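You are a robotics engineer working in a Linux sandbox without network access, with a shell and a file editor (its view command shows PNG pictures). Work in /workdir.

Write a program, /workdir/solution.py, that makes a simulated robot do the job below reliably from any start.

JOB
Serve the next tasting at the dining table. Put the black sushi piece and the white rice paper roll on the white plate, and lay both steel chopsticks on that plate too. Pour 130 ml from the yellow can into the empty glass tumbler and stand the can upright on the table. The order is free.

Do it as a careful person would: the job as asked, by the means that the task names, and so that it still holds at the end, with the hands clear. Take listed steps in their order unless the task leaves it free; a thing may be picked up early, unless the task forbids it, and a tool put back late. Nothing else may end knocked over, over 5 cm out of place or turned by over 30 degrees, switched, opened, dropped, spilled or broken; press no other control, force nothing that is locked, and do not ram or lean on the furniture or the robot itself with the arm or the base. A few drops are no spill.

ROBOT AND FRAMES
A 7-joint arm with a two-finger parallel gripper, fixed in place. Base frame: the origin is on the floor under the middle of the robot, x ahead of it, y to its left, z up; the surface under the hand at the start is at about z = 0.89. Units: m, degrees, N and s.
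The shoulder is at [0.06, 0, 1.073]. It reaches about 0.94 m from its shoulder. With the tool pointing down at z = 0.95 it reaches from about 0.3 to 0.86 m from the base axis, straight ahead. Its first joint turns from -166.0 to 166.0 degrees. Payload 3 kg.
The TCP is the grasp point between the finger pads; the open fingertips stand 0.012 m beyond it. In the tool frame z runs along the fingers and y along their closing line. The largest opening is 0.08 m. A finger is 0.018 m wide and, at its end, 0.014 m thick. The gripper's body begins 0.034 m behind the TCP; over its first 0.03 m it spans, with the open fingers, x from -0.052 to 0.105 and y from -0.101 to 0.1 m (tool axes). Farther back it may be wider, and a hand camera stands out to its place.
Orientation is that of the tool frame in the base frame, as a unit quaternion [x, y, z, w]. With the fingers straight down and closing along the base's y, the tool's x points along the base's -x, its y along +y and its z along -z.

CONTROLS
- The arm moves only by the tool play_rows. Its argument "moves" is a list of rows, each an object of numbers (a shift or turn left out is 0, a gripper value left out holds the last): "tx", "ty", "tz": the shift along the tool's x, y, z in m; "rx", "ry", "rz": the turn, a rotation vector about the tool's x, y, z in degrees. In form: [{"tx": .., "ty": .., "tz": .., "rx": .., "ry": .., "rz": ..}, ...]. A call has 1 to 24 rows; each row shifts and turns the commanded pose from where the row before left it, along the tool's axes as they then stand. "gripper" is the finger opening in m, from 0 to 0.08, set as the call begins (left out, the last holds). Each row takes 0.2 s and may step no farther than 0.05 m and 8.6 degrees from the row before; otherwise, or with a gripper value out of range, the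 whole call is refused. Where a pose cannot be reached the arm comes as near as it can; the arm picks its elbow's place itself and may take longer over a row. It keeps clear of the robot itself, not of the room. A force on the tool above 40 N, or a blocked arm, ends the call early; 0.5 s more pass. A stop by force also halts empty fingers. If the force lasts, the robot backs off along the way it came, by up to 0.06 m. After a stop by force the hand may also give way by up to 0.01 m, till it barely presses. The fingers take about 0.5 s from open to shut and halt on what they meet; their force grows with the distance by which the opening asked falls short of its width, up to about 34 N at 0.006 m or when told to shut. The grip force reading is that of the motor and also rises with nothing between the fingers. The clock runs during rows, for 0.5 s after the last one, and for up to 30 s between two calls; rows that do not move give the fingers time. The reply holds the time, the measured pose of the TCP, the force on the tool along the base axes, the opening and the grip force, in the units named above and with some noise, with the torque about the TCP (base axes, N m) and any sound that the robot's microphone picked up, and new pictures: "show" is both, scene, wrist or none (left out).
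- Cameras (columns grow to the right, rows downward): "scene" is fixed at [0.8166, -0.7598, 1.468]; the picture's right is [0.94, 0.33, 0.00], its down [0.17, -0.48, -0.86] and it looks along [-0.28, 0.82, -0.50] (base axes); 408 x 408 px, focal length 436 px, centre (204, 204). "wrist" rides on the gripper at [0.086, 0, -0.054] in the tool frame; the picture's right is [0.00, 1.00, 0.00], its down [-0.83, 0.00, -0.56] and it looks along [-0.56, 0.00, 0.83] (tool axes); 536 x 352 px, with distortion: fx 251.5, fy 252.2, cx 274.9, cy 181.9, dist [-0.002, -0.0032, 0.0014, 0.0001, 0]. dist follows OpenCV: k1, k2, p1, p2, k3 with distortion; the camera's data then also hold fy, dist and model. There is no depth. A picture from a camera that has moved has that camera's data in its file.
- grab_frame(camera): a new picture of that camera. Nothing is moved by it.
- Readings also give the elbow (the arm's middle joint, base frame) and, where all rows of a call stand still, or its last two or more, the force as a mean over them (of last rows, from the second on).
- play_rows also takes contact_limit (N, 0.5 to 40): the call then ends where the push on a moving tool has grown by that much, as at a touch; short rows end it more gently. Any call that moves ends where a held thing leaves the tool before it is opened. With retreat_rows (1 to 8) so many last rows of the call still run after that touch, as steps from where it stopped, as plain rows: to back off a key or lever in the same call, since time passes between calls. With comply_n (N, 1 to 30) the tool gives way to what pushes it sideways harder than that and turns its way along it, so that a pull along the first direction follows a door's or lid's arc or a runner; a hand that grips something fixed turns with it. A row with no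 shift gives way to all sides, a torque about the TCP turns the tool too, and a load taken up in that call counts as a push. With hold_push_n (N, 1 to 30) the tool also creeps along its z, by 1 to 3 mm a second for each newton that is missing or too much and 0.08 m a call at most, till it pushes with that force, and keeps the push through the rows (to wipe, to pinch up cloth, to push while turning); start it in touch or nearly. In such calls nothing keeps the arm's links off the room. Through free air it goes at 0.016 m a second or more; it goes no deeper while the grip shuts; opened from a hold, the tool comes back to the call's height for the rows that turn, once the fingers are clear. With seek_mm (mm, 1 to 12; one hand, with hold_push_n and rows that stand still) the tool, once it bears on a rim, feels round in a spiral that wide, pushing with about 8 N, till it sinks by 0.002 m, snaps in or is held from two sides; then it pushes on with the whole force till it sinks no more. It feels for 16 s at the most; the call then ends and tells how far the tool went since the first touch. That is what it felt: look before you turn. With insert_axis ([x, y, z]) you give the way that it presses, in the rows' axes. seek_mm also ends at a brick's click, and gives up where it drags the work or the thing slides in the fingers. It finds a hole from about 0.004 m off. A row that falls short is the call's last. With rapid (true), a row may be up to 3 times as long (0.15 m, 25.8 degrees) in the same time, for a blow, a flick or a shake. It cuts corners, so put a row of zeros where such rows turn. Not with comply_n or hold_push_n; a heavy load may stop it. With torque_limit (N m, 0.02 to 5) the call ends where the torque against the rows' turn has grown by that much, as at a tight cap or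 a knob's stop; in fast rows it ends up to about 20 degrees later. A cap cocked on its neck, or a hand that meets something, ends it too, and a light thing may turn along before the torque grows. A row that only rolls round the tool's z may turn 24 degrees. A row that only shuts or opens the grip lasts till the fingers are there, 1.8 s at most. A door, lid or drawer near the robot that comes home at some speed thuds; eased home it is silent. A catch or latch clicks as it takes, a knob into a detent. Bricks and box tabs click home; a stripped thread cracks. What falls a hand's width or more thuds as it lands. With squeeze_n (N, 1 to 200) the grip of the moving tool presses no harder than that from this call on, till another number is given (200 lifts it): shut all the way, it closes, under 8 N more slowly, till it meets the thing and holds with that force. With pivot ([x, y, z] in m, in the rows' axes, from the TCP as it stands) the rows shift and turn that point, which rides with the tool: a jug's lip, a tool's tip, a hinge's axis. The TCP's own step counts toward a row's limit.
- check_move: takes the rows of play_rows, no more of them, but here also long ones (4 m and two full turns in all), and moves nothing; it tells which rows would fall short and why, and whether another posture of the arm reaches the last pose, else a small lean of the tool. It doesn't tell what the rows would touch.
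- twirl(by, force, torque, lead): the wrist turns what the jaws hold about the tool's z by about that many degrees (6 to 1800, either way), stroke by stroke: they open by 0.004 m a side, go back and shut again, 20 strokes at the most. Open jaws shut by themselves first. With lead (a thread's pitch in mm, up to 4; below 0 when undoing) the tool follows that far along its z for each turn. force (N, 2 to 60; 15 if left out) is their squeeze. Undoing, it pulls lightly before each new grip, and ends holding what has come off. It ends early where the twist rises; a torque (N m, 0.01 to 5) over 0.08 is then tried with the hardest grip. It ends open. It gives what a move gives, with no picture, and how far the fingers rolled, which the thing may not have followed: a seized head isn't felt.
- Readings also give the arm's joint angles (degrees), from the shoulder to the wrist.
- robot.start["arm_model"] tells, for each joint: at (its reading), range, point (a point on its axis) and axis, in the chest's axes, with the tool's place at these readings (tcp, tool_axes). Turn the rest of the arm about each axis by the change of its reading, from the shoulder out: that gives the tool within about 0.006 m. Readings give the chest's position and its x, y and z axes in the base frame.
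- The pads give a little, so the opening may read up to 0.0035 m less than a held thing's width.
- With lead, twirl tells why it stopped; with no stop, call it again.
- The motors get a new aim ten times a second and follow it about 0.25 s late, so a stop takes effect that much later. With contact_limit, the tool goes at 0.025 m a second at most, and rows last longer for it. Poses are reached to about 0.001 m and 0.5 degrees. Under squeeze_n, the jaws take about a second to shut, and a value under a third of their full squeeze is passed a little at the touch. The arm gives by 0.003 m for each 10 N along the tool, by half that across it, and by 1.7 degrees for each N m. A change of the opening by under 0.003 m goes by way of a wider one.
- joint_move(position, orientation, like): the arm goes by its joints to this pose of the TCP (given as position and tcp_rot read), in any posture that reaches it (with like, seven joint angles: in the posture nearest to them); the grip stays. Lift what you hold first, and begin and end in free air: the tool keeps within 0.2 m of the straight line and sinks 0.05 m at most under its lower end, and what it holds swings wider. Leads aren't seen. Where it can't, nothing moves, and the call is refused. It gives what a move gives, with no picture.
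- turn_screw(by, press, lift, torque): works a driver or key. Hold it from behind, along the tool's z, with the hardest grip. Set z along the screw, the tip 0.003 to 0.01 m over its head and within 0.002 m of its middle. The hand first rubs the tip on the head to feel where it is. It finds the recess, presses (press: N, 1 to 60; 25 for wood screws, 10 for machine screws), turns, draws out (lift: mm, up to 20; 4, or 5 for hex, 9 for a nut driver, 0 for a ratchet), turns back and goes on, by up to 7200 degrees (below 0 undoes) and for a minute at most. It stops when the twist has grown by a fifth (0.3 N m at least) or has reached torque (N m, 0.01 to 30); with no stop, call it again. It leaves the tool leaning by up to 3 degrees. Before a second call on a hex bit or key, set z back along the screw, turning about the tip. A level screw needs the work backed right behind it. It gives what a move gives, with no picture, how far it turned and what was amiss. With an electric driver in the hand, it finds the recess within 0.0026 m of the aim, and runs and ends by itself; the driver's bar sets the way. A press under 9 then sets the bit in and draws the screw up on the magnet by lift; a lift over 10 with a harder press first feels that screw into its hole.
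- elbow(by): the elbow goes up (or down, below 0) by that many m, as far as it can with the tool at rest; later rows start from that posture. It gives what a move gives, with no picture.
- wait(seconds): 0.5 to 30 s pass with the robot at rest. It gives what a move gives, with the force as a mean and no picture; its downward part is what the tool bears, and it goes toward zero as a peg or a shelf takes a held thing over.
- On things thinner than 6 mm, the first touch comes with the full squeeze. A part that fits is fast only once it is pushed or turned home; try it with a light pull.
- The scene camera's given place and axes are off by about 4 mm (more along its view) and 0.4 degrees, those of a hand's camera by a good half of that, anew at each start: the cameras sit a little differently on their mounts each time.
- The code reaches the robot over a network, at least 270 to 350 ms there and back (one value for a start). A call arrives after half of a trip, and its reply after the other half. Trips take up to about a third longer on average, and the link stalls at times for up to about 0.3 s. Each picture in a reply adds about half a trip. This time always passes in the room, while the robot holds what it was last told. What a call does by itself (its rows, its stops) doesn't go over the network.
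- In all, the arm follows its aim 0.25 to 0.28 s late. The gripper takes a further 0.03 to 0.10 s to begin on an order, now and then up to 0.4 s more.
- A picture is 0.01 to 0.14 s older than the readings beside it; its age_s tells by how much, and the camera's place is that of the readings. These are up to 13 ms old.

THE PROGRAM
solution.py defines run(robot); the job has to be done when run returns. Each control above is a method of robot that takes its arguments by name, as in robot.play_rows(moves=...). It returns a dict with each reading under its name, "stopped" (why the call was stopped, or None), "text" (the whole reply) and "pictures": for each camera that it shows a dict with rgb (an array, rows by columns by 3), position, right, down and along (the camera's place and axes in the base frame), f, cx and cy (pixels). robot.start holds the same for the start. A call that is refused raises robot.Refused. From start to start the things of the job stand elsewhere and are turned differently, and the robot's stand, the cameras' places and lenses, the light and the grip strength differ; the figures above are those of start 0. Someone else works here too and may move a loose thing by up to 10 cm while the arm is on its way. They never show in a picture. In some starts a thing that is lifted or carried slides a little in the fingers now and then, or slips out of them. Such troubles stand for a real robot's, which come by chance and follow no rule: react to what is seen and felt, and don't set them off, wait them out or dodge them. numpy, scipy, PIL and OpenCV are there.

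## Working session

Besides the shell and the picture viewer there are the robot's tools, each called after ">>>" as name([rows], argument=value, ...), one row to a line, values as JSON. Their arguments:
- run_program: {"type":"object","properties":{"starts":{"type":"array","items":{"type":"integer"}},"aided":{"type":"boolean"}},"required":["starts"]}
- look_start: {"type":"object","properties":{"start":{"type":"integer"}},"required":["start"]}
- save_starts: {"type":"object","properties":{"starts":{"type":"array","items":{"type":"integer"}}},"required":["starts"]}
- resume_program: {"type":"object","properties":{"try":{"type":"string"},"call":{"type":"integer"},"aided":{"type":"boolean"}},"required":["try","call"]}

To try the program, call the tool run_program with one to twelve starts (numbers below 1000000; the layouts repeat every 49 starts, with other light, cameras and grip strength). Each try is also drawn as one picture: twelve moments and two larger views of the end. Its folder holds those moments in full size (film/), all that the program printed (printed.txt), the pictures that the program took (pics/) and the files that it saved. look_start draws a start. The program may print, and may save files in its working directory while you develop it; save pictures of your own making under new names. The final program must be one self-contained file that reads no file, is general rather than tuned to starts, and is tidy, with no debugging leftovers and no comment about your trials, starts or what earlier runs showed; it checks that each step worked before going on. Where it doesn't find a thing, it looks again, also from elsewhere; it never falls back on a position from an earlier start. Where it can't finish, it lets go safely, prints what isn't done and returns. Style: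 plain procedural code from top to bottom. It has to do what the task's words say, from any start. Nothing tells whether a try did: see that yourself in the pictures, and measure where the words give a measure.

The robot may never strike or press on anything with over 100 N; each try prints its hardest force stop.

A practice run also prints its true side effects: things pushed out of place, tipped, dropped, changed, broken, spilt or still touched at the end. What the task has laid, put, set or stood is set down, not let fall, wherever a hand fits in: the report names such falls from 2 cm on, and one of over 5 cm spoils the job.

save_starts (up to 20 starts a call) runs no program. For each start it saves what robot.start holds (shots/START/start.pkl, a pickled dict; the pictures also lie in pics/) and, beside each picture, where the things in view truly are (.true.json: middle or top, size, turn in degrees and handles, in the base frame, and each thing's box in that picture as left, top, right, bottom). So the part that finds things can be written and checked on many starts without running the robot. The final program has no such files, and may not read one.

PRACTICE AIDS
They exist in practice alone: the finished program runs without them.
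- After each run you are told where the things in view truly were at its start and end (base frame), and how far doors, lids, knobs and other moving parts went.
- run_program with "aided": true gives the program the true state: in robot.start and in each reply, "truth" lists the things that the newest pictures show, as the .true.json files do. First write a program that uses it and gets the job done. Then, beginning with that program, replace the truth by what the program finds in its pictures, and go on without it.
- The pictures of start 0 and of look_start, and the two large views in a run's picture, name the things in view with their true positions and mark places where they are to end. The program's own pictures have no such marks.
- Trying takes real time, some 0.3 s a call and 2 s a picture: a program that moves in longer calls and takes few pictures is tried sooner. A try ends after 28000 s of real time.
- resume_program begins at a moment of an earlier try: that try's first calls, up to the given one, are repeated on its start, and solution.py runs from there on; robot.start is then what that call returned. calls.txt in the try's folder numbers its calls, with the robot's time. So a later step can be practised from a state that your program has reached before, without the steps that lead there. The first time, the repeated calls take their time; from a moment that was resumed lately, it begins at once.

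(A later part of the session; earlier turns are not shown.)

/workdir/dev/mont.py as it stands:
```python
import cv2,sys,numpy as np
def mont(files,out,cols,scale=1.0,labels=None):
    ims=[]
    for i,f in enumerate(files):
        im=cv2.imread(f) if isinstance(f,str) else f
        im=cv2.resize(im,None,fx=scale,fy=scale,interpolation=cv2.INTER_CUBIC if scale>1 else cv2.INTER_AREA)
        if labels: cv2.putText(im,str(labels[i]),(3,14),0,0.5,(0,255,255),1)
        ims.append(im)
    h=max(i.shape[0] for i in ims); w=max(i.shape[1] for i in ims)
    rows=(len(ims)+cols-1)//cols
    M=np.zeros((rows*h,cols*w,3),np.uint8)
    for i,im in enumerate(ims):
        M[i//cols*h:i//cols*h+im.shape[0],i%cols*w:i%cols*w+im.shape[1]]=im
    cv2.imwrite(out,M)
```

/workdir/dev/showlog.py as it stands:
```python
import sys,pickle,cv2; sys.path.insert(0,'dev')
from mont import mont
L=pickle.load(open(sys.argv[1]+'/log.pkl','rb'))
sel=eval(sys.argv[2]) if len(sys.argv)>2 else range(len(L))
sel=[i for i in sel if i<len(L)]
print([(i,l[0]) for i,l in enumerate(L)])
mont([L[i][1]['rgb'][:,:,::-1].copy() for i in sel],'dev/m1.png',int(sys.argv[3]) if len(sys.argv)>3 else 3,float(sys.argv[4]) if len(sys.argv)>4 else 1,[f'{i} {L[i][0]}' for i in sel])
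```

>>> run_program(starts=[0,2,3,4,5,6,9,11], aided=true)

```text
start 0: the program ran to its end; ended at 135 s after 78 calls; force stops 0; side effects: none; picture: runs/006_start0/film.png
truly, at the start (base frame, m): steel chopstick middle [0.653, -0.121, 0.893], turned -135.0 degrees; side plate middle [0.375, 0.103, 0.9], turned -51.0 degrees; steel chopstick middle [0.738, -0.213, 0.893], turned -21.0 degrees; sushi piece middle [0.692, 0.149, 0.958]; rice paper roll middle [0.794, 0.274, 0.966]; sparkling water can middle [0.501, 0.562, 0.95], turned -130.0 degrees; tumbler middle [0.165, 0.487, 0.936], turned 109.0 degrees; pickled cabbage bit middle [0.547, 0.267, 0.95], turned -45.0 degrees; ring pull middle [0.495, 0.555, 1.012], turned to 16.0 degrees (shut 0.0, open 80.0); pickled cabbage bit middle [0.595, 0.212, 0.949], turned -45.0 degrees; teaspoon middle [0.385, 0.428, 0.897], turned 51.0 degrees; courgette lasagne middle [0.632, 0.422, 0.963]; nut cheese crumb middle [0.659, 0.336, 0.951], turned -45.0 degrees; steel fork middle [0.602, 0.492, 0.955], turned 34.0 degrees; brown paper liner middle [0.653, 0.418, 0.945]
truly, at the end (base frame, m): steel chopstick middle [0.43, 0.121, 0.913], turned -71.0 degrees; side plate middle [0.375, 0.103, 0.9], turned -52.0 degrees; steel chopstick middle [0.406, 0.111, 0.913], turned -72.0 degrees; sushi piece middle [0.341, 0.142, 0.91]; rice paper roll middle [0.8, 0.29, 0.966]; sparkling water can middle [0.501, 0.562, 0.95], turned -130.0 degrees; tumbler middle [0.165, 0.487, 0.936], turned 109.0 degrees; dessert takeaway box left flap middle [0.849, 0.037, 0.98], turned to 88.0 degrees (shut 0.0, open 100.0); dessert takeaway box front flap middle [0.874, -0.072, 0.982], turned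 to 100.0 degrees (shut 0.0, open 100.0); dessert takeaway box back flap middle [0.956, 0.041, 0.982], turned to 86.0 degrees (shut 0.0, open 100.0); dessert takeaway box right flap middle [0.991, -0.066, 0.979], turned to 104.0 degrees (shut 0.0, open 100.0); lasagne takeaway box front flap middle [0.995, 0.06, 0.982], turned to 84.0 degrees (shut 0.0, open 100.0); dessert takeaway box middle [0.917, -0.013, 0.922], turned -36.0 degrees; lasagne takeaway box left flap middle [0.951, 0.158, 0.98], turned to 90.0 degrees (shut 0.0, open 100.0); chocolate cookie sandwich middle [0.854, 0.207, 0.965]; lasagne takeaway box middle [1.026, 0.118, 0.922], turned -28.0 degrees
truly, parts that move: ring pull turns from 0 (shut) to 80 (open) degrees: 16 at the start, 16 to 16 on the way, 16 at the end; dessert takeaway box front flap turns from 0 (shut) to 100 (open) degrees: 100 at the start, 100 to 100 on the way, 100 at the end; dessert takeaway box left flap turns from 0 (shut) to 100 (open) degrees: 88 at the start, 88 to 88 on the way, 88 at the end; dessert takeaway box right flap turns from 0 (shut) to 100 (open) degrees: 104 at the start, 104 to 104 on the way, 104 at the end; dessert takeaway box back flap turns from 0 (shut) to 100 (open) degrees: 86 at the start, 86 to 86 on the way, 86 at the end; lasagne takeaway box front flap turns from 0 (shut) to 100 (open) degrees: 84 at the start, 84 to 84 on the way, 84 at the end; lasagne takeaway box left flap turns from 0 (shut) to 100 (open) degrees: 90 at the start, 90 to 90 on the way, 90 at the end

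start 2: the program ran to its end; ended at 138 s after 81 calls; force stops 1, the hardest at 40 N; side effects: none; picture: runs/006_start2/film.png
truly, at the start (base frame, m): steel chopstick middle [0.301, -0.453, 0.893], turned -89.0 degrees; side plate middle [0.363, -0.165, 0.9], turned -115.0 degrees; steel chopstick middle [0.345, -0.679, 0.893], turned -57.0 degrees; sushi piece middle [0.645, -0.384, 0.958]; rice paper roll middle [0.805, -0.368, 0.966]; sparkling water can middle [0.83, 0.035, 0.95], turned -163.0 degrees; tumbler middle [0.324, 0.064, 0.936], turned -18.0 degrees; pickled cabbage bit middle [0.626, -0.198, 0.95], turned -90.0 degrees; pickled cabbage bit middle [0.62, -0.271, 0.949], turned -90.0 degrees
truly, at the end (base frame, m): steel chopstick middle [0.412, -0.192, 0.913], turned -119.0 degrees; side plate middle [0.363, -0.165, 0.9], turned -115.0 degrees; steel chopstick middle [0.345, -0.679, 0.893], turned -57.0 degrees; sushi piece middle [0.645, -0.384, 0.958]; rice paper roll middle [0.805, -0.368, 0.966]; sparkling water can middle [0.83, 0.035, 0.95], turned -163.0 degrees; tumbler middle [0.324, 0.064, 0.936], turned -18.0 degrees
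truly, parts that move: dessert takeaway box front flap turns from 0 (shut) to 100 (open) degrees: 100 at the start, 100 to 100 on the way, 100 at the end; dessert takeaway box left flap turns from 0 (shut) to 100 (open) degrees: 88 at the start, 88 to 88 on the way, 88 at the end; dessert takeaway box right flap turns from 0 (shut) to 100 (open) degrees: 104 at the start, 104 to 104 on the way, 104 at the end; dessert takeaway box back flap turns from 0 (shut) to 100 (open) degrees: 86 at the start, 86 to 86 on the way, 86 at the end; lasagne takeaway box front flap turns from 0 (shut) to 100 (open) degrees: 84 at the start, 84 to 84 on the way, 84 at the end

start 3: the program ran to its end; ended at 126 s after 79 calls; force stops 0; side effects: none; picture: runs/006_start3/film.png
truly, at the start (base frame, m): steel chopstick middle [0.428, 0.148, 0.893], turned -80.0 degrees; side plate middle [0.24, 0.305, 0.9], turned -146.0 degrees; steel chopstick middle [0.63, 0.025, 0.893], turned -21.0 degrees; sushi piece middle [0.586, 0.397, 0.958]; rice paper roll middle [0.688, 0.522, 0.966]; sparkling water can middle [0.375, 0.762, 0.95], turned -40.0 degrees; tumbler middle [0.162, 0.507, 0.936], turned 13.0 degrees; ring pull middle [0.382, 0.756, 1.012], turned to 16.0 degrees (shut 0.0, open 80.0); pickled cabbage bit middle [0.441, 0.515, 0.95], turned -45.0 degrees; teaspoon middle [0.279, 0.675, 0.897], turned 51.0 degrees
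truly, at the end (base frame, m): steel chopstick middle [0.27, 0.354, 0.913], turned -31.0 degrees; side plate middle [0.24, 0.305, 0.9], turned -146.0 degrees; steel chopstick middle [0.267, 0.349, 0.913], turned -30.0 degrees; sushi piece middle [0.187, 0.28, 0.908]; rice paper roll middle [0.224, 0.318, 0.918]; sparkling water can middle [0.375, 0.762, 0.95], turned -40.0 degrees; tumbler middle [0.162, 0.507, 0.936], turned 13.0 degrees; teaspoon middle [0.279, 0.675, 0.897], turned 51.0 degrees
truly, parts that move: ring pull turns from 0 (shut) to 80 (open) degrees: 16 at the start, 16 to 16 on the way, 16 at the end; dessert takeaway box front flap turns from 0 (shut) to 100 (open) degrees: 100 at the start, 100 to 100 on the way, 100 at the end; dessert takeaway box left flap turns from 0 (shut) to 100 (open) degrees: 88 at the start, 88 to 88 on the way, 88 at the end; dessert takeaway box back flap turns from 0 (shut) to 100 (open) degrees: 86 at the start, 86 to 86 on the way, 86 at the end; dessert takeaway box right flap turns from 0 (shut) to 100 (open) degrees: 104 at the start, 104 to 104 on the way, 104 at the end; lasagne takeaway box front flap turns from 0 (shut) to 100 (open) degrees: 84 at the start, 84 to 84 on the way, 84 at the end; lasagne takeaway box left flap turns from 0 (shut) to 100 (open) degrees: 90 at the start, 90 to 90 on the way, 90 at the end; lasagne takeaway box back flap turns from 0 (shut) to 100 (open) degrees: 62 at the start, 62 to 62 on the way, 62 at the end

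start 4: the program ran to its end; ended at 126 s after 78 calls; force stops 0; side effects: none; picture: runs/006_start4/film.png
truly, at the start (base frame, m): steel chopstick middle [0.593, -0.023, 0.893], turned 56.0 degrees; side plate middle [0.388, 0.122, 0.9], turned -101.0 degrees; steel chopstick middle [0.696, -0.152, 0.893], turned -5.0 degrees; sushi piece middle [0.727, 0.185, 0.958]; rice paper roll middle [0.829, 0.31, 0.966]; sparkling water can middle [0.554, 0.595, 0.95], turned 72.0 degrees; tumbler middle [0.226, 0.366, 0.936], turned -161.0 degrees; teaspoon middle [0.421, 0.463, 0.897], turned 51.0 degrees; ring pull middle [0.557, 0.604, 1.012], turned to 16.0 degrees (shut 0.0, open 80.0); pickled cabbage bit middle [0.582, 0.303, 0.95], turned -45.0 degrees; dip dish middle [0.481, 0.672, 0.905], turned -45.0 degrees
truly, at the end (base frame, m): steel chopstick middle [0.442, 0.141, 0.913], turned 109.0 degrees; side plate middle [0.388, 0.122, 0.9], turned -101.0 degrees; steel chopstick middle [0.417, 0.133, 0.913], turned 110.0 degrees; sushi piece middle [0.352, 0.161, 0.91]; rice paper roll middle [0.373, 0.097, 0.918]; sparkling water can middle [0.554, 0.595, 0.95], turned 72.0 degrees; tumbler middle [0.226, 0.366, 0.936], turned -161.0 degrees; pickled cabbage bit middle [0.582, 0.303, 0.95], turned -45.0 degrees; teaspoon middle [0.421, 0.463, 0.897], turned 51.0 degrees; bamboo serving board middle [0.738, 0.337, 0.917], turned -40.0 degrees; courgette lasagne middle [0.668, 0.457, 0.963]; brown paper liner middle [0.689, 0.453, 0.945]
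truly, parts that move: ring pull turns from 0 (shut) to 80 (open) degrees: 16 at the start, 16 to 16 on the way, 16 at the end; dessert takeaway box front flap turns from 0 (shut) to 100 (open) degrees: 100 at the start, 100 to 100 on the way, 100 at the end; dessert takeaway box left flap turns from 0 (shut) to 100 (open) degrees: 88 at the start, 88 to 88 on the way, 88 at the end; dessert takeaway box back flap turns from 0 (shut) to 100 (open) degrees: 86 at the start, 86 to 86 on the way, 86 at the end; dessert takeaway box right flap turns from 0 (shut) to 100 (open) degrees: 104 at the start, 104 to 104 on the way, 104 at the end; lasagne takeaway box front flap turns from 0 (shut) to 100 (open) degrees: 84 at the start, 84 to 84 on the way, 84 at the end; lasagne takeaway box left flap turns from 0 (shut) to 100 (open) degrees: 90 at the start, 90 to 90 on the way, 90 at the end

start 5: the program ran to its end; ended at 126 s after 78 calls; force stops 0; side effects: none; picture: runs/006_start5/film.png
truly, at the start (base frame, m): steel chopstick middle [0.523, 0.051, 0.893], turned 22.0 degrees; side plate middle [0.39, 0.197, 0.9], turned -117.0 degrees; steel chopstick middle [0.6, -0.073, 0.893], turned -128.0 degrees; sushi piece middle [0.692, 0.22, 0.958]; rice paper roll middle [0.794, 0.345, 0.966]; sparkling water can middle [0.519, 0.634, 0.95], turned -40.0 degrees; tumbler middle [0.272, 0.392, 0.936], turned -113.0 degrees; pickled cabbage bit middle [0.595, 0.282, 0.949], turned -45.0 degrees; pickled cabbage bit middle [0.547, 0.338, 0.95], turned -45.0 degrees
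truly, at the end (base frame, m): steel chopstick middle [0.434, 0.228, 0.913], turned 122.0 degrees; side plate middle [0.387, 0.197, 0.9], turned -115.0 degrees; steel chopstick middle [0.42, 0.219, 0.913], turned -56.0 degrees; rice paper roll middle [0.37, 0.205, 0.93]; sparkling water can middle [0.519, 0.634, 0.95], turned -40.0 degrees; tumbler middle [0.272, 0.392, 0.936], turned -113.0 degrees; pickled cabbage bit middle [0.547, 0.338, 0.95], turned -45.0 degrees; pickled cabbage bit middle [0.595, 0.282, 0.949], turned -45.0 degrees; nut cheese crumb middle [0.659, 0.407, 0.951], turned -45.0 degrees; courgette lasagne middle [0.632, 0.493, 0.963]; bamboo serving board middle [0.703, 0.372, 0.917], turned -40.0 degrees; brown paper liner middle [0.653, 0.489, 0.945]; pickled cabbage bit middle [0.765, 0.293, 0.951], turned -45.0 degrees; steel fork middle [0.602, 0.563, 0.955], turned 34.0 degrees
truly, parts that move: dessert takeaway box left flap turns from 0 (shut) to 100 (open) degrees: 88 at the start, 88 to 88 on the way, 88 at the end; dessert takeaway box front flap turns from 0 (shut) to 100 (open) degrees: 100 at the start, 100 to 100 on the way, 100 at the end; dessert takeaway box back flap turns from 0 (shut) to 100 (open) degrees: 86 at the start, 86 to 86 on the way, 86 at the end; dessert takeaway box right flap turns from 0 (shut) to 100 (open) degrees: 104 at the start, 104 to 104 on the way, 104 at the end; lasagne takeaway box front flap turns from 0 (shut) to 100 (open) degrees: 84 at the start, 84 to 84 on the way, 84 at the end; lasagne takeaway box left flap turns from 0 (shut) to 100 (open) degrees: 90 at the start, 90 to 90 on the way, 90 at the end

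start 6: the program ran to its end; ended at 128 s after 78 calls; force stops 0; side effects: none; picture: runs/006_start6/film.png
truly, at the start (base frame, m): steel chopstick middle [0.552, -0.105, 0.893], turned -77.0 degrees; side plate middle [0.39, 0.11, 0.9], turned -112.0 degrees; steel chopstick middle [0.706, -0.125, 0.893], turned -137.0 degrees; sushi piece middle [0.657, 0.185, 0.958]; rice paper roll middle [0.759, 0.31, 0.966]; sparkling water can middle [0.316, 0.62, 0.95], turned -147.0 degrees; tumbler middle [0.124, 0.276, 0.936], turned -70.0 degrees; pickled cabbage bit middle [0.559, 0.247, 0.949], turned -45.0 degrees; pickled cabbage bit middle [0.512, 0.303, 0.95], turned -45.0 degrees; pickled cabbage bit middle [0.73, 0.257, 0.951], turned -45.0 degrees; dessert takeaway box left flap middle [0.814, 0.072, 0.98], turned to 88.0 degrees (shut 0.0, open 100.0); nut cheese crumb middle [0.624, 0.371, 0.951], turned -45.0 degrees; bamboo serving board middle [0.667, 0.337, 0.917], turned -40.0 degrees; nut cheese crumb middle [0.66, 0.373, 0.948], turned -45.0 degrees; chocolate cookie sandwich middle [0.819, 0.243, 0.965]; nut cheese crumb middle [0.627, 0.41, 0.949], turned -48.0 degrees
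truly, at the end (base frame, m): steel chopstick middle [0.442, 0.126, 0.913], turned -72.0 degrees; side plate middle [0.39, 0.11, 0.9], turned -112.0 degrees; steel chopstick middle [0.418, 0.119, 0.913], turned -71.0 degrees; sushi piece middle [0.355, 0.15, 0.91]; rice paper roll middle [0.763, 0.33, 0.966]; sparkling water can middle [0.316, 0.62, 0.95], turned -147.0 degrees; tumbler middle [0.124, 0.276, 0.936], turned -70.0 degrees; dessert takeaway box front flap middle [0.838, -0.036, 0.982], turned to 100.0 degrees (shut 0.0, open 100.0); dessert takeaway box left flap middle [0.814, 0.072, 0.98], turned to 88.0 degrees (shut 0.0, open 100.0); dessert takeaway box right flap middle [0.955, -0.031, 0.979], turned to 104.0 degrees (shut 0.0, open 100.0); dessert takeaway box back flap middle [0.921, 0.077, 0.982], turned to 86.0 degrees (shut 0.0, open 100.0); dessert takeaway box middle [0.881, 0.023, 0.922], turned -36.0 degrees; lasagne takeaway box front flap middle [0.96, 0.095, 0.982], turned to 84.0 degrees (shut 0.0, open 100.0); tongs middle [1.019, -0.092, 0.905], turned 47.0 degrees; chocolate cookie sandwich middle [0.819, 0.243, 0.965]; lasagne takeaway box right flap middle [1.069, 0.111, 0.98], turned to 100.0 degrees (shut 0.0, open 100.0)
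truly, parts that move: dessert takeaway box left flap turns from 0 (shut) to 100 (open) degrees: 88 at the start, 88 to 88 on the way, 88 at the end; dessert takeaway box front flap turns from 0 (shut) to 100 (open) degrees: 100 at the start, 100 to 100 on the way, 100 at the end; dessert takeaway box right flap turns from 0 (shut) to 100 (open) degrees: 104 at the start, 104 to 104 on the way, 104 at the end; dessert takeaway box back flap turns from 0 (shut) to 100 (open) degrees: 86 at the start, 86 to 86 on the way, 86 at the end; lasagne takeaway box front flap turns from 0 (shut) to 100 (open) degrees: 84 at the start, 84 to 84 on the way, 84 at the end; lasagne takeaway box left flap turns from 0 (shut) to 100 (open) degrees: 90 at the start, 90 to 90 on the way, 90 at the end; lasagne takeaway box right flap turns from 0 (shut) to 100 (open) degrees: 100 at the start, 100 to 100 on the way, 100 at the end

start 9: the program ran to its end; ended at 127 s after 80 calls; force stops 1, the hardest at 40 N; side effects: none; picture: runs/006_start9/film.png
truly, at the start (base frame, m): steel chopstick middle [0.632, -0.149, 0.893], turned -111.0 degrees; side plate middle [0.462, 0.148, 0.9], turned -41.0 degrees; steel chopstick middle [0.922, -0.196, 0.893], turned -57.0 degrees; sushi piece middle [0.763, 0.149, 0.958]; rice paper roll middle [0.865, 0.274, 0.966]; sparkling water can middle [0.427, 0.58, 0.95], turned 102.0 degrees; tumbler middle [0.165, 0.269, 0.936], turned 160.0 degrees; ring pull middle [0.425, 0.589, 1.012], turned to 16.0 degrees (shut 0.0, open 80.0)
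truly, at the end (base frame, m): steel chopstick middle [0.515, 0.167, 0.913], turned -70.0 degrees; side plate middle [0.462, 0.148, 0.9], turned -41.0 degrees; steel chopstick middle [0.922, -0.196, 0.893], turned -57.0 degrees; sushi piece middle [0.419, 0.174, 0.91]; rice paper roll middle [0.865, 0.274, 0.966]; sparkling water can middle [0.427, 0.58, 0.95], turned 102.0 degrees; tumbler middle [0.165, 0.269, 0.936], turned 160.0 degrees; pickled cabbage bit middle [0.836, 0.222, 0.951], turned -45.0 degrees; nut cheese crumb middle [0.766, 0.338, 0.948], turned -45.0 degrees; nut cheese crumb middle [0.73, 0.336, 0.951], turned -45.0 degrees; nut cheese crumb middle [0.793, 0.348, 0.949], turned -45.0 degrees; nut cheese crumb middle [0.782, 0.357, 0.949], turned -45.0 degrees; bamboo serving board middle [0.773, 0.302, 0.917], turned -40.0 degrees; pickled cabbage bit middle [0.685, 0.205, 0.948], turned -45.0 degrees; nut cheese crumb middle [0.777, 0.381, 0.949], turned -45.0 degrees; nut cheese crumb middle [0.733, 0.374, 0.949], turned -48.0 degrees
truly, parts that move: ring pull turns from 0 (shut) to 80 (open) degrees: 16 at the start, 16 to 16 on the way, 16 at the end; dessert takeaway box front flap turns from 0 (shut) to 100 (open) degrees: 100 at the start, 95.1 to 101.7 on the way, 95.1 at the end; dessert takeaway box left flap turns from 0 (shut) to 100 (open) degrees: 88 at the start, 88 to 88 on the way, 88 at the end; dessert takeaway box back flap turns from 0 (shut) to 100 (open) degrees: 86 at the start, 86 to 86 on the way, 86 at the end; dessert takeaway box right flap turns from 0 (shut) to 100 (open) degrees: 104 at the start, 104 to 104 on the way, 104 at the end; lasagne takeaway box front flap turns from 0 (shut) to 100 (open) degrees: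 84 at the start, 84 to 84 on the way, 84 at the end; lasagne takeaway box left flap turns from 0 (shut) to 100 (open) degrees: 90 at the start, 90 to 90 on the way, 90 at the end

start 11: the program ran to its end; ended at 127 s after 79 calls; force stops 0; side effects: none; picture: runs/006_start11/film.png
truly, at the start (base frame, m): steel chopstick middle [0.766, -0.091, 0.893], turned 33.0 degrees; side plate middle [0.477, 0.095, 0.9], turned 74.0 degrees; steel chopstick middle [0.624, 0.001, 0.893], turned -141.0 degrees; sushi piece middle [0.763, 0.22, 0.958]; rice paper roll middle [0.865, 0.345, 0.966]; sparkling water can middle [0.586, 0.637, 0.95], turned -162.0 degrees; tumbler middle [0.255, 0.242, 0.936], turned 180.0 degrees; teaspoon middle [0.456, 0.499, 0.897], turned 51.0 degrees
truly, at the end (base frame, m): steel chopstick middle [0.53, 0.108, 0.913], turned 103.0 degrees; side plate middle [0.477, 0.095, 0.9], turned 74.0 degrees; steel chopstick middle [0.505, 0.102, 0.913], turned -77.0 degrees; sushi piece middle [0.453, 0.147, 0.91]; rice paper roll middle [0.452, 0.08, 0.918]; sparkling water can middle [0.586, 0.637, 0.95], turned -162.0 degrees; tumbler middle [0.255, 0.242, 0.936], turned 180.0 degrees; pickled cabbage bit middle [0.665, 0.282, 0.949], turned -45.0 degrees; bamboo serving board middle [0.773, 0.372, 0.917], turned -40.0 degrees; teaspoon middle [0.456, 0.499, 0.897], turned 51.0 degrees; courgette lasagne middle [0.703, 0.493, 0.963]
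truly, parts that move: dessert takeaway box front flap turns from 0 (shut) to 100 (open) degrees: 100 at the start, 100 to 100 on the way, 100 at the end; dessert takeaway box left flap turns from 0 (shut) to 100 (open) degrees: 88 at the start, 88 to 88 on the way, 88 at the end; dessert takeaway box right flap turns from 0 (shut) to 100 (open) degrees: 104 at the start, 104 to 104 on the way, 104 at the end; dessert takeaway box back flap turns from 0 (shut) to 100 (open) degrees: 86 at the start, 86 to 86 on the way, 86 at the end; lasagne takeaway box front flap turns from 0 (shut) to 100 (open) degrees: 84 at the start, 84 to 84 on the way, 84 at the end; lasagne takeaway box left flap turns from 0 (shut) to 100 (open) degrees: 90 at the start, 90 to 90 on the way, 90 at the end
```

```bash
cd /workdir; for s in 0 2; do echo "#### $s"; cut -c1-230 runs/006_start$s/log.txt | sed 's/the commanded pose now.*//; s/the force on the tool changed by as much as was asked/touch/'; done; for s in 3 5 6 9; do echo "#### $s"; grep -h 'STOP\|SOUND\|==\|^pre\|lean' runs/006_start$s/log.txt | grep -v 'changed by as much' | cut -c1-250; done
```

```text
#### 0
== steel chopstick [ 0.653 -0.121  0.893] {'centre': [0.653, -0.121, 0.893], 'yaw': -135.0, 'tilt': 0}
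lean 0 59.03180321844515 [-11.5275  22.0864   0.0013 114.9682   0.0028  42.9495 -56.5262]
pre {'centre': [0.653, -0.121, 0.893], 'yaw': -135.0, 'tilt': 0}
STOP play_rows stopped in row 1: touch; 
touch (16.7, [0.6529, -0.121, 0.9025], 0.0305, 0.0, [-0.2, 0.4, 1.0])
shut (19.6, [0.6529, -0.1212, 0.9028], 0.0031, 33.9, [-0.23, 0.17, 0.05])
lift (21.2, [0.6525, -0.1212, 0.9324], 0.0031, 33.9, [0.0, 0.6, -0.3]) {'centre': [0.652, -0.121, 0.923], 'yaw': -135.0, 'tilt': 0}
over (27.0, [0.4268, 0.1202, 1.0291], 0.0031, 34.0, [0.8, -0.2, -0.5]) {'centre': [0.427, 0.12, 1.019], 'yaw': -72.0, 'tilt': 0} {'centre': [0.375, 0.103, 0.9], 'yaw': -51.0, 'tilt': 0}
STOP play_rows stopped in row 1: touch; 
down [0.4273 0.1201 0.9228] (31.0, [0.4279, 0.1204, 0.9226], 0.0031, 33.9, [0.0, 0.5, -0.3])
open (32.3, [0.4279, 0.1204, 0.9225], 0.0141, 0.0, [0.29, -0.22, 0.02])
end {'centre': [0.428, 0.12, 0.913], 'yaw': -72.0, 'tilt': 0}
== steel chopstick [ 0.738 -0.213  0.893] {'centre': [0.738, -0.213, 0.893], 'yaw': -21.0, 'tilt': 0}
lean 0 38.36445016000273 [ -28.2078   39.7664   13.5131   86.6206  -10.531    54.8668 -170.6355]
pre {'centre': [0.738, -0.213, 0.893], 'yaw': -21.0, 'tilt': 0}
STOP play_rows stopped in row 1: touch; 
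touch (49.9, [0.7364, -0.213, 0.9024], 0.0304, 0.1, [-0.2, 0.8, 0.2])
shut (52.8, [0.7367, -0.2131, 0.9034], 0.0031, 34.4, [0.04, -0.13, -0.16])
lift (54.7, [0.7373, -0.2127, 0.9326], 0.0031, 34.6, [-0.7, 0.4, 0.4]) {'centre': [0.739, -0.213, 0.922], 'yaw': -21.0, 'tilt': 0}
over (61.3, [0.4048, 0.1129, 1.0293], 0.0031, 34.2, [-0.4, -0.1, 0.3]) {'centre': [0.406, 0.111, 1.019], 'yaw': -72.0, 'tilt': 0} {'centre': [0.375, 0.103, 0.9], 'yaw': -52.0, 'tilt': 0}
STOP play_rows stopped in row 1: touch; 
down [0.4035 0.1123 0.9234] (65.4, [0.4053, 0.1127, 0.9231], 0.0031, 34.1, [0.0, -0.4, 1.1])
open (66.7, [0.4052, 0.1127, 0.9231], 0.0144, 0.0, [0.19, 0.1, 0.06])
end {'centre': [0.406, 0.111, 0.913], 'yaw': -72.0, 'tilt': 0}
== sushi piece [0.692 0.149 0.958] {'centre': [0.692, 0.149, 0.958], 'top_z': 0.976}
lean 0 71.56321477328322 [ 13.2246  23.7466   0.0487 102.4368  -0.0219  53.8208 -88.1331]
pre {'centre': [0.692, 0.149, 0.958], 'top_z': 0.976}
shut (83.1, [0.6912, 0.15, 0.9621], 0.0209, 6.2, [-0.11, -0.05, 0.04])
lift (85.0, [0.6895, 0.15, 0.992], 0.0204, 5.3, [-0.5, -0.8, 0.2]) {'centre': [0.69, 0.149, 0.988], 'top_z': 1.006}
over (90.2, [0.3409, 0.1428, 1.0289], 0.0204, 5.8, [-0.4, 0.6, 0.2]) {'centre': [0.341, 0.142, 1.026], 'top_z': 1.044} {'centre': [0.375, 0.103, 0.9], 'yaw': -52.0, 'tilt': 0}
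STOP play_rows stopped in row 1: touch; 
down [0.3411 0.1424 0.9161] (94.6, [0.3406, 0.1425, 0.9135], 0.0204, 5.2, [0.2, -0.7, -0.6])
open (96.1, [0.3406, 0.1426, 0.9135], 0.0316, 0.0, [0.25, 0.08, 0.02])
end {'centre': [0.341, 0.142, 0.91], 'top_z': 0.927}
== rice paper roll [0.794 0.274 0.966] {'centre': [0.794, 0.274, 0.966], 'top_z': 0.992}
lean 0 24.068353579653113 [ 20.4751  53.5805  -0.0062  51.0684   0.0046  75.3553 -15.2656]
SHORT [-0.0264  0.018   0.0039] 78.64800606489777 [19.0, 60.4, 39.9, 26.1, -58.7, 103.5, -80.2]
SHORT [-0.0142 -0.0128  0.0101] 78.63989263330295 [5.5, 53.8, 41.8, 53.2, -56.3, 89.9, -71.6]
pre {'centre': [0.794, 0.274, 0.966], 'top_z': 0.992}
SHORT [-0.0065 -0.0319  0.0158] 78.63989263330295 [1.2, 55.5, 43.6, 58.4, -59.0, 85.5, -69.5]
shut (115.4, [0.7873, 0.2428, 0.9865], 0.0, 19.2, [-0.04, 0.08, 0.24])
SHORT [0.021  0.0042 0.0202] 78.63989263330295 [11.8, 63.0, 40.2, 33.1, -59.1, 95.0, -79.8]
lift (117.4, [0.8083, 0.247, 1.0367], 0.0, 19.6, [0.6, -0.2, 0.3]) {'centre': [0.8, 0.29, 0.966], 'top_z': 0.992}
SHORT [0.0177 0.0097 0.0192] 78.63989263330295 [15.3, 64.9, 38.8, 26.3, -58.9, 97.6, -82.1]
SHORT [ 0.4758 -0.1569  0.1621] 64.73676870720962 [-10.3, 55.0, 41.4, 25.2, -57.8, 97.2, -166.4]
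over (123.2, [0.8355, -0.0778, 1.1921], 0.0, 19.8, [0.4, 0.5, 0.3]) {'centre': [0.8, 0.29, 0.966], 'top_z': 0.992} {'centre': [0.375, 0.103, 0.9], 'yaw': -52.0, 'tilt': 0}
SHORT [ 0.488  -0.1865  0.1688] 64.73676870720962 [-23.6, 52.5, 48.2, 46.6, -60.2, 86.5, -158.9]
SHORT [ 0.4914 -0.1925  0.17  ] 64.73676870720962 [-24.2, 53.2, 47.8, 47.5, -60.3, 84.9, -158.6]
down [0.3597 0.0791 0.9405] (127.0, [0.8511, -0.1134, 1.1065], 0.0, 19.1, [0.5, -0.5, -0.5])
open (128.2, [0.8511, -0.1133, 1.107], 0.0108, 0.0, [-0.23, 0.04, 0.16])
SHORT [ 0.4758 -0.157   0.161 ] 64.687081803357 [-13.1, 53.6, 45.0, 29.7, -59.6, 96.4, -164.7]
end {'centre': [0.8, 0.29, 0.966], 'top_z': 0.992}
SHORT [ 0.4057 -0.1636  0.1331] 64.66715183533326 [-33.6, 22.0, 48.7, 92.9, -78.2, 63.3, -99.1]
#### 2
== steel chopstick [ 0.301 -0.453  0.893] {'centre': [0.301, -0.453, 0.893], 'yaw': -89.0, 'tilt': 0}
lean 0 39.37819982872568 [ -63.8284    9.2837    1.8163  134.6218   -0.4952   36.1006 -152.6372]
pre {'centre': [0.301, -0.453, 0.893], 'yaw': -89.0, 'tilt': 0}
STOP play_rows stopped in row 1: the force on the tool passed its limit at 40 N (the readings are from after the stop); the commanded pose is now the measured one
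touch (16.2, [0.3006, -0.4522, 0.9024], 0.0301, 0.0, [0.3, 0.4, 0.9])
shut (18.9, [0.3005, -0.4525, 0.9032], 0.0036, 20.9, [0.17, 0.15, -0.06])
lift (20.6, [0.3009, -0.4529, 0.9331], 0.0036, 21.1, [0.7, -0.3, -0.5]) {'centre': [0.301, -0.453, 0.922], 'yaw': -89.0, 'tilt': 0}
over (25.8, [0.4111, -0.1912, 1.0299], 0.0036, 20.8, [-0.5, 0.1, 0.0]) {'centre': [0.411, -0.193, 1.019], 'yaw': -119.0, 'tilt': 0} {'centre': [0.363, -0.165, 0.9], 'yaw': -115.0, 'tilt': 0}
STOP play_rows stopped in row 1: touch; 
down [ 0.4113 -0.1913  0.9232] (29.8, [0.4117, -0.1916, 0.9229], 0.0036, 20.8, [-0.8, -1.1, -0.7])
open (31.0, [0.4118, -0.1916, 0.9229], 0.0141, 0.1, [-0.18, -0.11, 0.02])
end {'centre': [0.412, -0.192, 0.913], 'yaw': -119.0, 'tilt': 0}
== steel chopstick [ 0.345 -0.679  0.893] {'centre': [0.345, -0.679, 0.893], 'yaw': -57.0, 'tilt': 0}
lean 0 50.88992294706818 [-66.5272  44.0287  -0.9537  77.8899   0.7807  58.0881 -10.6267]
SHORT [0.027  0.0144 0.0534] 63.447316073122934 [-50.2, 57.1, -24.8, 31.0, -2.7, 104.0, -68.3]
SHORT [-0.0067  0.013   0.0607] 63.51541155381953 [-44.0, 46.7, -29.0, 62.7, -2.7, 83.6, -67.8]
pre {'centre': [0.345, -0.679, 0.893], 'yaw': -57.0, 'tilt': 0}
SHORT [-0.0233  0.0123  0.0642] 63.51541155381953 [-43.9, 46.0, -29.0, 69.4, -3.1, 77.6, -67.5]
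SHORT [-0.0291  0.0124  0.0657] 63.51541155381952 [-44.0, 46.0, -28.9, 71.5, -3.1, 75.4, -67.4]
touch (45.7, [0.3159, -0.6666, 0.9647], 0.0304, 0.0, [0.1, -0.3, 0.3])
SHORT [ 0.004  -0.0173  0.0714] 63.51541155381952 [-47.4, 48.4, -28.7, 56.2, -2.6, 87.2, -70.3]
shut (48.8, [0.3202, -0.6838, 1.0366], 0.0, 14.9, [-0.07, -0.02, 0.02])
SHORT [ 0.026  -0.0018  0.0063] 63.51541155381952 [-51.8, 58.1, -27.3, 32.1, -0.8, 101.2, -70.7]
lift (50.7, [0.3462, -0.6856, 1.0729], 0.0, 14.7, [-0.5, -0.1, 0.0]) {'centre': [0.345, -0.679, 0.893], 'yaw': -57.0, 'tilt': 0}
SHORT [ 0.0097 -0.0014  0.0101] 63.51541155381952 [-48.1, 50.6, -28.0, 51.7, -2.4, 89.7, -70.0]
SHORT [-0.4212 -0.1845  0.1703] 63.421559822922994 [-38.5, -47.9, -35.6, 133.1, -48.3, 98.9, -185.5]
over (57.2, [-0.0319, -0.3638, 1.2003], 0.0, 15.0, [0.5, 0.5, -0.2]) {'centre': [0.412, -0.192, 0.913], 'yaw': -119.0, 'tilt': 0} {'centre': [0.363, -0.165, 0.9], 'yaw': -115.0, 'tilt': 0}
SHORT [-0.404  -0.1838  0.1669] 63.32431754381044 [-37.2, -45.8, -32.7, 127.9, -45.6, 102.8, -185.8]
SHORT [-0.4112 -0.1847  0.1682] 63.31222702907836 [-37.6, -46.7, -34.0, 130.1, -46.8, 101.2, -185.6]
down [ 0.3893 -0.1793  1.0566] (60.6, [-0.0219, -0.364, 1.2208], 0.0, 15.5, [-0.1, 0.1, 0.1])
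open (61.9, [-0.0217, -0.3641, 1.2208], 0.011, 0.1, [0.2, -0.02, 0.22])
SHORT [-0.42   -0.1849  0.1699] 63.683179469960244 [-38.1, -48.1, -35.7, 133.2, -48.5, 99.0, -185.5]
end {'centre': [0.412, -0.192, 0.913], 'yaw': -119.0, 'tilt': 0}
SHORT [-0.4043  0.1371  0.0383] 63.636532442060165 [-22.5, -58.9, -3.6, 159.4, -36.3, 75.6, -139.2]
== sushi piece [ 0.645 -0.384  0.958] {'centre': [0.645, -0.384, 0.958], 'top_z': 0.976}
lean 0 61.18558878416921 [-33.3126  32.6184   0.0295  88.1856  -0.0182  59.1964 -90.0432]
SHORT [-0.3719  0.1332  0.0329] 63.75743217638004 [-23.0, -30.6, -13.8, 138.2, -21.5, 92.4, -146.6]
SHORT [-0.4053  0.1316  0.04  ] 63.747668971518664 [-25.9, -32.5, -16.2, 150.3, -25.0, 81.9, -146.1]
pre {'centre': [0.645, -0.384, 0.958], 'top_z': 0.976}
SHORT [-0.4265  0.1307  0.0453] 63.747668971518664 [-27.4, -32.2, -19.0, 156.7, -28.3, 75.0, -145.4]
shut (78.1, [0.2188, -0.2532, 1.0074], 0.0, 12.2, [0.11, -0.02, -0.03])
SHORT [-0.2691 -0.2943  0.1831] 63.31687621521257 [-38.5, -5.5, -52.2, 102.9, -29.5, 80.3, -201.1]
lift (87.0, [-0.0503, -0.5475, 1.2205], 0.0, 12.3, [-0.4, -0.7, 0.3]) {'centre': [0.645, -0.384, 0.958], 'top_z': 0.976}
SHORT [-0.2717 -0.2949  0.1844] 63.339643510747266 [-38.7, -5.4, -52.4, 103.8, -29.6, 79.3, -201.0]
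SHORT [-0.461  -0.2342  0.1984] 63.40066600102262 [-17.7, -69.3, -40.8, 128.1, -64.3, 122.8, -181.9]
over (93.1, [-0.0926, -0.3475, 1.2284], 0.0, 12.3, [0.0, 0.2, -0.5]) {'centre': [0.645, -0.384, 0.958], 'top_z': 0.976} {'centre': [0.363, -0.165, 0.9], 'yaw': -115.0, 'tilt': 0}
SHORT [-0.4846 -0.2354  0.2036] 63.49783772976561 [-21.2, -74.3, -45.4, 134.8, -69.3, 119.3, -182.6]
SHORT [-0.4916 -0.2355  0.2049] 63.49783772976559 [-21.7, -76.2, -46.9, 136.5, -71.2, 118.9, -182.7]
down [ 0.3684 -0.1133  0.9614] (96.7, [-0.1232, -0.3488, 1.1623], 0.0, 12.7, [-0.3, 0.4, -0.1])
open (98.0, [-0.1231, -0.3488, 1.1624], 0.0109, 0.1, [0.17, -0.1, -0.14])
SHORT [-0.4614 -0.2343  0.1979] 63.49783772976559 [-17.5, -69.6, -40.9, 128.1, -64.5, 123.1, -181.7]
end {'centre': [0.645, -0.384, 0.958], 'top_z': 0.976}
SHORT [-0.4788  0.2271  0.0165] 63.334178235027416 [15.0, -72.8, -29.1, 159.5, -28.4, 81.8, -177.4]
== rice paper roll [ 0.805 -0.368  0.966] {'centre': [0.805, -0.368, 0.966], 'top_z': 0.992}
lean 16 17.850562738889664 [ -41.0814   55.8333   25.5457   55.9363  -18.7877   56.5718 -191.1494]
SHORT [-0.4621  0.2543  0.0021] 63.379589155828384 [54.2, -75.7, -53.9, 140.9, -36.0, 107.9, -199.8]
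SHORT [-0.4947  0.2482  0.0119] 63.3332448843255 [46.4, -84.6, -59.7, 152.4, -44.0, 107.0, -200.6]
pre {'centre': [0.805, -0.368, 0.966], 'top_z': 0.992}
SHORT [-0.5192  0.2592  0.0119] 63.3332448843255 [42.5, -86.3, -65.9, 158.7, -49.9, 103.5, -201.1]
shut (117.3, [0.2854, -0.1088, 0.9853], 0.0, 6.4, [-0.03, -0.03, 0.01])
SHORT [-0.0815 -0.0576  0.0198] 63.119191868884286 [31.2, -98.4, -55.7, 156.2, -45.3, 122.6, -208.9]
lift (121.0, [0.2039, -0.1664, 1.0351], 0.0, 5.5, [-0.2, -0.3, -0.1]) {'centre': [0.805, -0.368, 0.966], 'top_z': 0.992}
SHORT [-0.0754 -0.0569  0.0183] 63.25614061459141 [33.2, -96.6, -54.0, 154.4, -43.4, 122.2, -208.1]
SHORT [-0.0547  0.0143 -0.0148] 63.3642439967531 [24.1, -56.8, -42.1, 161.6, -47.8, 90.9, -110.1]
over (127.4, [0.2804, -0.156, 1.0152], 0.0, 5.6, [0.5, -0.7, 0.1]) {'centre': [0.805, -0.368, 0.966], 'top_z': 0.992} {'centre': [0.363, -0.165, 0.9], 'yaw': -115.0, 'tilt': 0}
SHORT [-0.0892  0.0133 -0.0077] 63.463336637830174 [18.6, -58.5, -50.2, 171.8, -58.2, 83.9, -108.4]
SHORT [-0.0951  0.0128 -0.0054] 63.43550362220225 [17.2, -57.7, -52.1, 173.5, -60.7, 82.0, -108.2]
down [ 0.3351 -0.1703  0.9393] (131.0, [0.24, -0.1575, 0.9299], 0.0, 5.8, [0.5, -0.1, -1.1])
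open (132.2, [0.2399, -0.1577, 0.9298], 0.0109, 0.0, [0.08, -0.2, -0.23])
SHORT [-0.0548  0.014  -0.0149] 63.43550362220225 [24.4, -57.2, -42.4, 161.6, -48.0, 91.3, -110.0]
end {'centre': [0.805, -0.368, 0.966], 'top_z': 0.992}
SHORT [-0.0966  0.0552 -0.0231] 63.42453755586665 [28.7, -39.5, -22.0, 159.2, -41.0, 94.5, -72.0]
#### 3
== steel chopstick [0.428 0.148 0.893] {'centre': [0.428, 0.148, 0.893], 'yaw': -80.0, 'tilt': 0}
lean 0 17.43190434421597 [ 21.8731  -7.4688  -0.0076 156.5681  -0.0001  30.9027 -78.1082]
pre {'centre': [0.428, 0.148, 0.893], 'yaw': -80.0, 'tilt': 0}
== steel chopstick [0.63  0.025 0.893] {'centre': [0.63, 0.025, 0.893], 'yaw': -21.0, 'tilt': 0}
lean 0 51.29464720756913 [  -2.4936   17.2555    5.0189  122.7054   -2.3064   40.1263 -154.9103]
pre {'centre': [0.63, 0.025, 0.893], 'yaw': -21.0, 'tilt': 0}
== sushi piece [0.586 0.397 0.958] {'centre': [0.586, 0.397, 0.958], 'top_z': 0.976}
lean 0 72.90696111008648 [ 36.9584  25.3566   0.0552  99.907   -0.0274  54.7384 -65.5665]
pre {'centre': [0.586, 0.397, 0.958], 'top_z': 0.976}
== rice paper roll [0.688 0.522 0.966] {'centre': [0.688, 0.522, 0.966], 'top_z': 0.992}
lean 8 21.42273330382761 [  34.8394   56.5785   10.2676   48.4227   -9.8912   67.6562 -172.6265]
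pre {'centre': [0.688, 0.522, 0.966], 'top_z': 0.992}
#### 5
== steel chopstick [0.523 0.051 0.893] {'centre': [0.523, 0.051, 0.893], 'yaw': 22.0, 'tilt': 0}
lean 0 30.159120041521238 [  6.2907   2.7068  -0.0057 143.8409  -0.0087  33.4469 -15.7062]
pre {'centre': [0.523, 0.051, 0.893], 'yaw': 22.0, 'tilt': 0}
== steel chopstick [ 0.6   -0.073  0.893] {'centre': [0.6, -0.073, 0.893], 'yaw': -128.0, 'tilt': 0}
lean 0 45.83293578196652 [ -7.6981  13.6396  -0.0019 128.1671  -0.0061  38.1879 -59.6932]
pre {'centre': [0.6, -0.073, 0.893], 'yaw': -128.0, 'tilt': 0}
== sushi piece [0.692 0.22  0.958] {'centre': [0.692, 0.22, 0.958], 'top_z': 0.976}
lean 0 70.14306506747785 [ 19.1657  27.0977   0.0308  97.1431  -0.0199  55.7538 -83.2158]
pre {'centre': [0.692, 0.22, 0.958], 'top_z': 0.976}
== rice paper roll [0.794 0.345 0.966] {'centre': [0.794, 0.345, 0.966], 'top_z': 0.992}
lean 8 23.384147158031872 [  15.3786   55.2513   18.3963   52.2349  -14.8007   66.5286 -185.6159]
pre {'centre': [0.794, 0.345, 0.966], 'top_z': 0.992}
#### 6
== steel chopstick [ 0.552 -0.105  0.893] {'centre': [0.552, -0.105, 0.893], 'yaw': -77.0, 'tilt': 0}
lean 0 37.36185602764663 [ -12.3318    7.9066    0.2893  136.6381   -0.0686   35.4522 -114.985 ]
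pre {'centre': [0.552, -0.105, 0.893], 'yaw': -77.0, 'tilt': 0}
== steel chopstick [ 0.706 -0.125  0.893] {'centre': [0.706, -0.125, 0.893], 'yaw': -137.0, 'tilt': 0}
lean 0 68.9922364424733 [-10.9458  30.0078   0.0011 101.9946  -0.0047  47.9945 -53.9388]
pre {'centre': [0.706, -0.125, 0.893], 'yaw': -137.0, 'tilt': 0}
== sushi piece [0.657 0.185 0.958] {'centre': [0.657, 0.185, 0.958], 'top_z': 0.976}
lean 0 65.47277823916083 [ 17.1925  19.8234   0.0286 108.5272  -0.0156  51.6462 -84.2046]
pre {'centre': [0.657, 0.185, 0.958], 'top_z': 0.976}
== rice paper roll [0.759 0.31  0.966] {'centre': [0.759, 0.31, 0.966], 'top_z': 0.992}
lean 0 35.6401264209442 [ 23.9221  47.0038  -0.0057  62.6401  -0.002   70.3529 -12.3397]
pre {'centre': [0.759, 0.31, 0.966], 'top_z': 0.992}
#### 9
== steel chopstick [ 0.632 -0.149  0.893] {'centre': [0.632, -0.149, 0.893], 'yaw': -111.0, 'tilt': 0}
lean 0 55.7815755782706 [-14.6443  20.0307   0.0224 118.2184  -0.012   41.7498 -83.6127]
pre {'centre': [0.632, -0.149, 0.893], 'yaw': -111.0, 'tilt': 0}
STOP play_rows stopped in row 1: the force on the tool passed its limit at 40 N (the readings are from after the stop); the commanded pose is now the measured one
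== steel chopstick [ 0.922 -0.196  0.893] {'centre': [0.922, -0.196, 0.893], 'yaw': -57.0, 'tilt': 0}
lean 32 -7.645470026966901 [  -6.2001   84.0434  -16.4008   14.7235   -9.234    60.8491 -125.1203]
pre {'centre': [0.922, -0.196, 0.893], 'yaw': -57.0, 'tilt': 0}
== sushi piece [0.763 0.149 0.958] {'centre': [0.763, 0.149, 0.958], 'top_z': 0.976}
lean 0 55.12461909753658 [ 11.9039  36.256    0.0618  82.1246  -0.0451  61.6183 -89.6655]
pre {'centre': [0.763, 0.149, 0.958], 'top_z': 0.976}
== rice paper roll [0.865 0.274 0.966] {'centre': [0.865, 0.274, 0.966], 'top_z': 0.992}
lean 16 12.589419758725434 [   9.6163   63.7724   20.7685   39.5894  -15.005    63.2479 -194.0864]
pre {'centre': [0.865, 0.274, 0.966], 'top_z': 0.992}
```

```bash
cd /workdir; for s in 3 5; do echo "#### $s"; grep -h 'SHORT\|^over\|^down\|^end\|^shut' runs/006_start$s/log.txt | cut -c1-170; done; python3 dev/showlog.py runs/006_start4 "[1,2,3,4,5,11,13,14,15,16,17,19,20,21,22,23,24,12]" 3 0.9 >/dev/null
```

```text
#### 3
shut (19.9, [0.4294, 0.1486, 0.9035], 0.0033, 36.7, [0.32, 0.14, 0.02])
over (26.7, [0.2673, 0.3521, 1.0298], 0.0033, 36.9, [0.6, -0.6, -0.8]) {'centre': [0.268, 0.352, 1.019], 'yaw': -31.0, 'tilt': 0} {'centre': [0.24, 0.305, 0.9], 'yaw': -1
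down [0.268  0.3524 0.9235] (30.7, [0.2677, 0.3516, 0.9228], 0.0033, 37.4, [0.0, -1.3, 0.5])
end {'centre': [0.268, 0.351, 0.913], 'yaw': -31.0, 'tilt': 0}
shut (50.9, [0.6304, 0.0255, 0.9039], 0.0034, 37.5, [0.24, 0.09, 0.13])
over (59.2, [0.2556, 0.331, 1.028], 0.0034, 37.3, [-0.3, -0.8, -0.5]) {'centre': [0.255, 0.331, 1.017], 'yaw': -31.0, 'tilt': 0} {'centre': [0.24, 0.305, 0.9], 'yaw': -14
SHORT [ 0.0011 -0.0005 -0.0032] 0.47522633267739145 [70.6, -14.6, -12.0, 157.8, -5.8, 36.6, -85.8]
down [0.2552 0.3308 0.9239] (63.0, [0.2565, 0.3308, 0.9231], 0.0034, 37.2, [0.5, -0.9, 0.0])
end {'centre': [0.256, 0.331, 0.913], 'yaw': -31.0, 'tilt': 0}
shut (80.2, [0.5844, 0.3961, 0.9617], 0.0227, 1.9, [-0.1, 0.12, 0.06])
over (87.2, [0.1885, 0.3105, 1.0305], 0.0204, 5.9, [0.6, 0.1, 0.2]) {'centre': [0.188, 0.311, 1.027], 'top_z': 1.045} {'centre': [0.24, 0.305, 0.9], 'yaw': -146.0, 'tilt'
down [0.1885 0.3122 0.9157] (90.9, [0.1889, 0.3118, 0.9133], 0.0204, 5.7, [0.1, 0.0, 0.4])
end {'centre': [0.188, 0.312, 0.91], 'top_z': 0.927}
SHORT [-0.0046 -0.001   0.0006] 5.207559986526575 [37.4, 57.4, 9.8, 27.9, -10.2, 85.2, -169.0]
SHORT [-0.0017  0.0006 -0.    ] 5.309536938392101 [34.3, 50.0, 11.1, 53.4, -11.1, 67.5, -166.8]
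SHORT [ 0.      0.0014 -0.001 ] 5.161905632155264 [34.4, 54.5, 11.0, 52.8, -11.8, 63.7, -166.6]
shut (108.9, [0.688, 0.5231, 0.9707], 0.0464, 4.0, [-0.09, 0.04, 0.24])
SHORT [0.0003 0.0012 0.    ] 5.159166141452731 [34.6, 54.1, 11.3, 49.0, -11.7, 67.8, -166.9]
SHORT [-0.0018 -0.0002  0.0007] 5.159166141452735 [34.8, 53.1, 11.6, 46.3, -11.6, 71.5, -167.2]
SHORT [-0.0213  0.0378 -0.0191] 5.508731040762867 [48.8, -31.6, 17.9, 158.3, 0.2, 51.6, -80.2]
over (116.4, [0.223, 0.3147, 1.0109], 0.0437, 5.2, [-0.1, -0.6, -1.0]) {'centre': [0.222, 0.315, 1.007], 'top_z': 1.033} {'centre': [0.24, 0.305, 0.9], 'yaw': -146.0, 'ti
SHORT [-0.0179  0.0409 -0.0173] 5.406860254017073 [45.0, -17.8, 21.6, 163.1, -4.8, 33.4, -74.6]
down [0.2443 0.2769 0.9247] (119.9, [0.2265, 0.3175, 0.9181], 0.0437, 5.1, [-0.9, 0.1, 1.1])
end {'centre': [0.224, 0.318, 0.918], 'top_z': 0.943}
#### 5
shut (14.6, [0.5218, 0.0501, 0.9032], 0.0035, 26.4, [-0.18, -0.43, 0.21])
over (23.1, [0.4375, 0.2257, 1.03], 0.0035, 26.0, [0.1, 0.5, 0.6]) {'centre': [0.437, 0.226, 1.019], 'yaw': 121.0, 'tilt': 1} {'centre': [0.39, 0.197, 0.9], 'yaw': -117.0
down [0.4372 0.2252 0.9232] (27.4, [0.4375, 0.2257, 0.9228], 0.0035, 25.7, [-0.2, -0.3, 0.7])
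end {'centre': [0.437, 0.226, 0.913], 'yaw': 121.0, 'tilt': 0}
shut (47.3, [0.6006, -0.0733, 0.9036], 0.0033, 26.3, [-0.1, -0.11, -0.08])
over (54.9, [0.4149, 0.2114, 1.0305], 0.0033, 26.2, [-0.6, 0.5, 0.1]) {'centre': [0.415, 0.212, 1.02], 'yaw': -59.0, 'tilt': 0} {'centre': [0.39, 0.197, 0.9], 'yaw': -117
down [0.4158 0.2124 0.9236] (59.1, [0.4166, 0.2126, 0.9232], 0.0033, 26.2, [-0.2, -0.2, -0.1])
end {'centre': [0.416, 0.213, 0.913], 'yaw': -59.0, 'tilt': 0}
shut (77.2, [0.6917, 0.2194, 0.9616], 0.0217, 3.9, [-0.1, -0.01, 0.02])
over (84.3, [0.3477, 0.2284, 1.0298], 0.0219, 3.1, [-0.2, -0.2, 0.9]) {'centre': [0.347, 0.229, 1.027], 'top_z': 1.044} {'centre': [0.39, 0.197, 0.9], 'yaw': -117.0, 'til
down [0.3482 0.228  0.9156] (88.6, [0.3468, 0.2289, 0.9128], 0.0219, 3.5, [0.5, 0.5, 0.8])
end {'centre': [0.346, 0.23, 0.91], 'top_z': 0.927}
SHORT [-0.0004  0.0011 -0.0019] 4.825725135755495 [15.6, 60.2, 34.8, 26.8, -29.9, 87.3, -180.6]
SHORT [ 0.0003  0.002  -0.0028] 4.857564189397455 [3.4, 56.0, 43.3, 53.4, -36.2, 71.9, -173.6]
SHORT [ 0.0027  0.003  -0.0023] 4.892725135689588 [4.9, 60.4, 41.5, 52.2, -37.2, 68.3, -173.5]
shut (107.5, [0.7968, 0.3478, 0.9697], 0.045, 4.8, [-0.05, 0.01, 0.39])
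SHORT [ 0.0019  0.0019 -0.0027] 4.892725135689587 [6.6, 60.3, 41.5, 47.5, -36.4, 72.2, -174.7]
SHORT [ 0.0005  0.0019 -0.0015] 4.892725135689588 [8.0, 59.6, 41.5, 43.4, -35.6, 76.2, -175.8]
SHORT [-0.0113  0.0354 -0.0142] 5.071521333269199 [-8.2, -37.7, 45.0, 154.4, 22.2, 55.1, -98.4]
over (115.5, [0.369, 0.2057, 1.0158], 0.045, 3.9, [-1.0, 0.5, -1.9]) {'centre': [0.367, 0.209, 1.013], 'top_z': 1.039} {'centre': [0.387, 0.197, 0.9], 'yaw': -115.0, 'til
SHORT [-0.0107  0.0368 -0.0113] 4.920582938175878 [-14.3, -24.4, 55.8, 159.9, 21.1, 36.3, -94.3]
down [0.3803 0.1703 0.9237] (119.2, [0.3701, 0.2069, 0.9236], 0.0446, 3.7, [1.8, -0.8, 3.1])
end {'centre': [0.37, 0.205, 0.93], 'top_z': 0.962}
```

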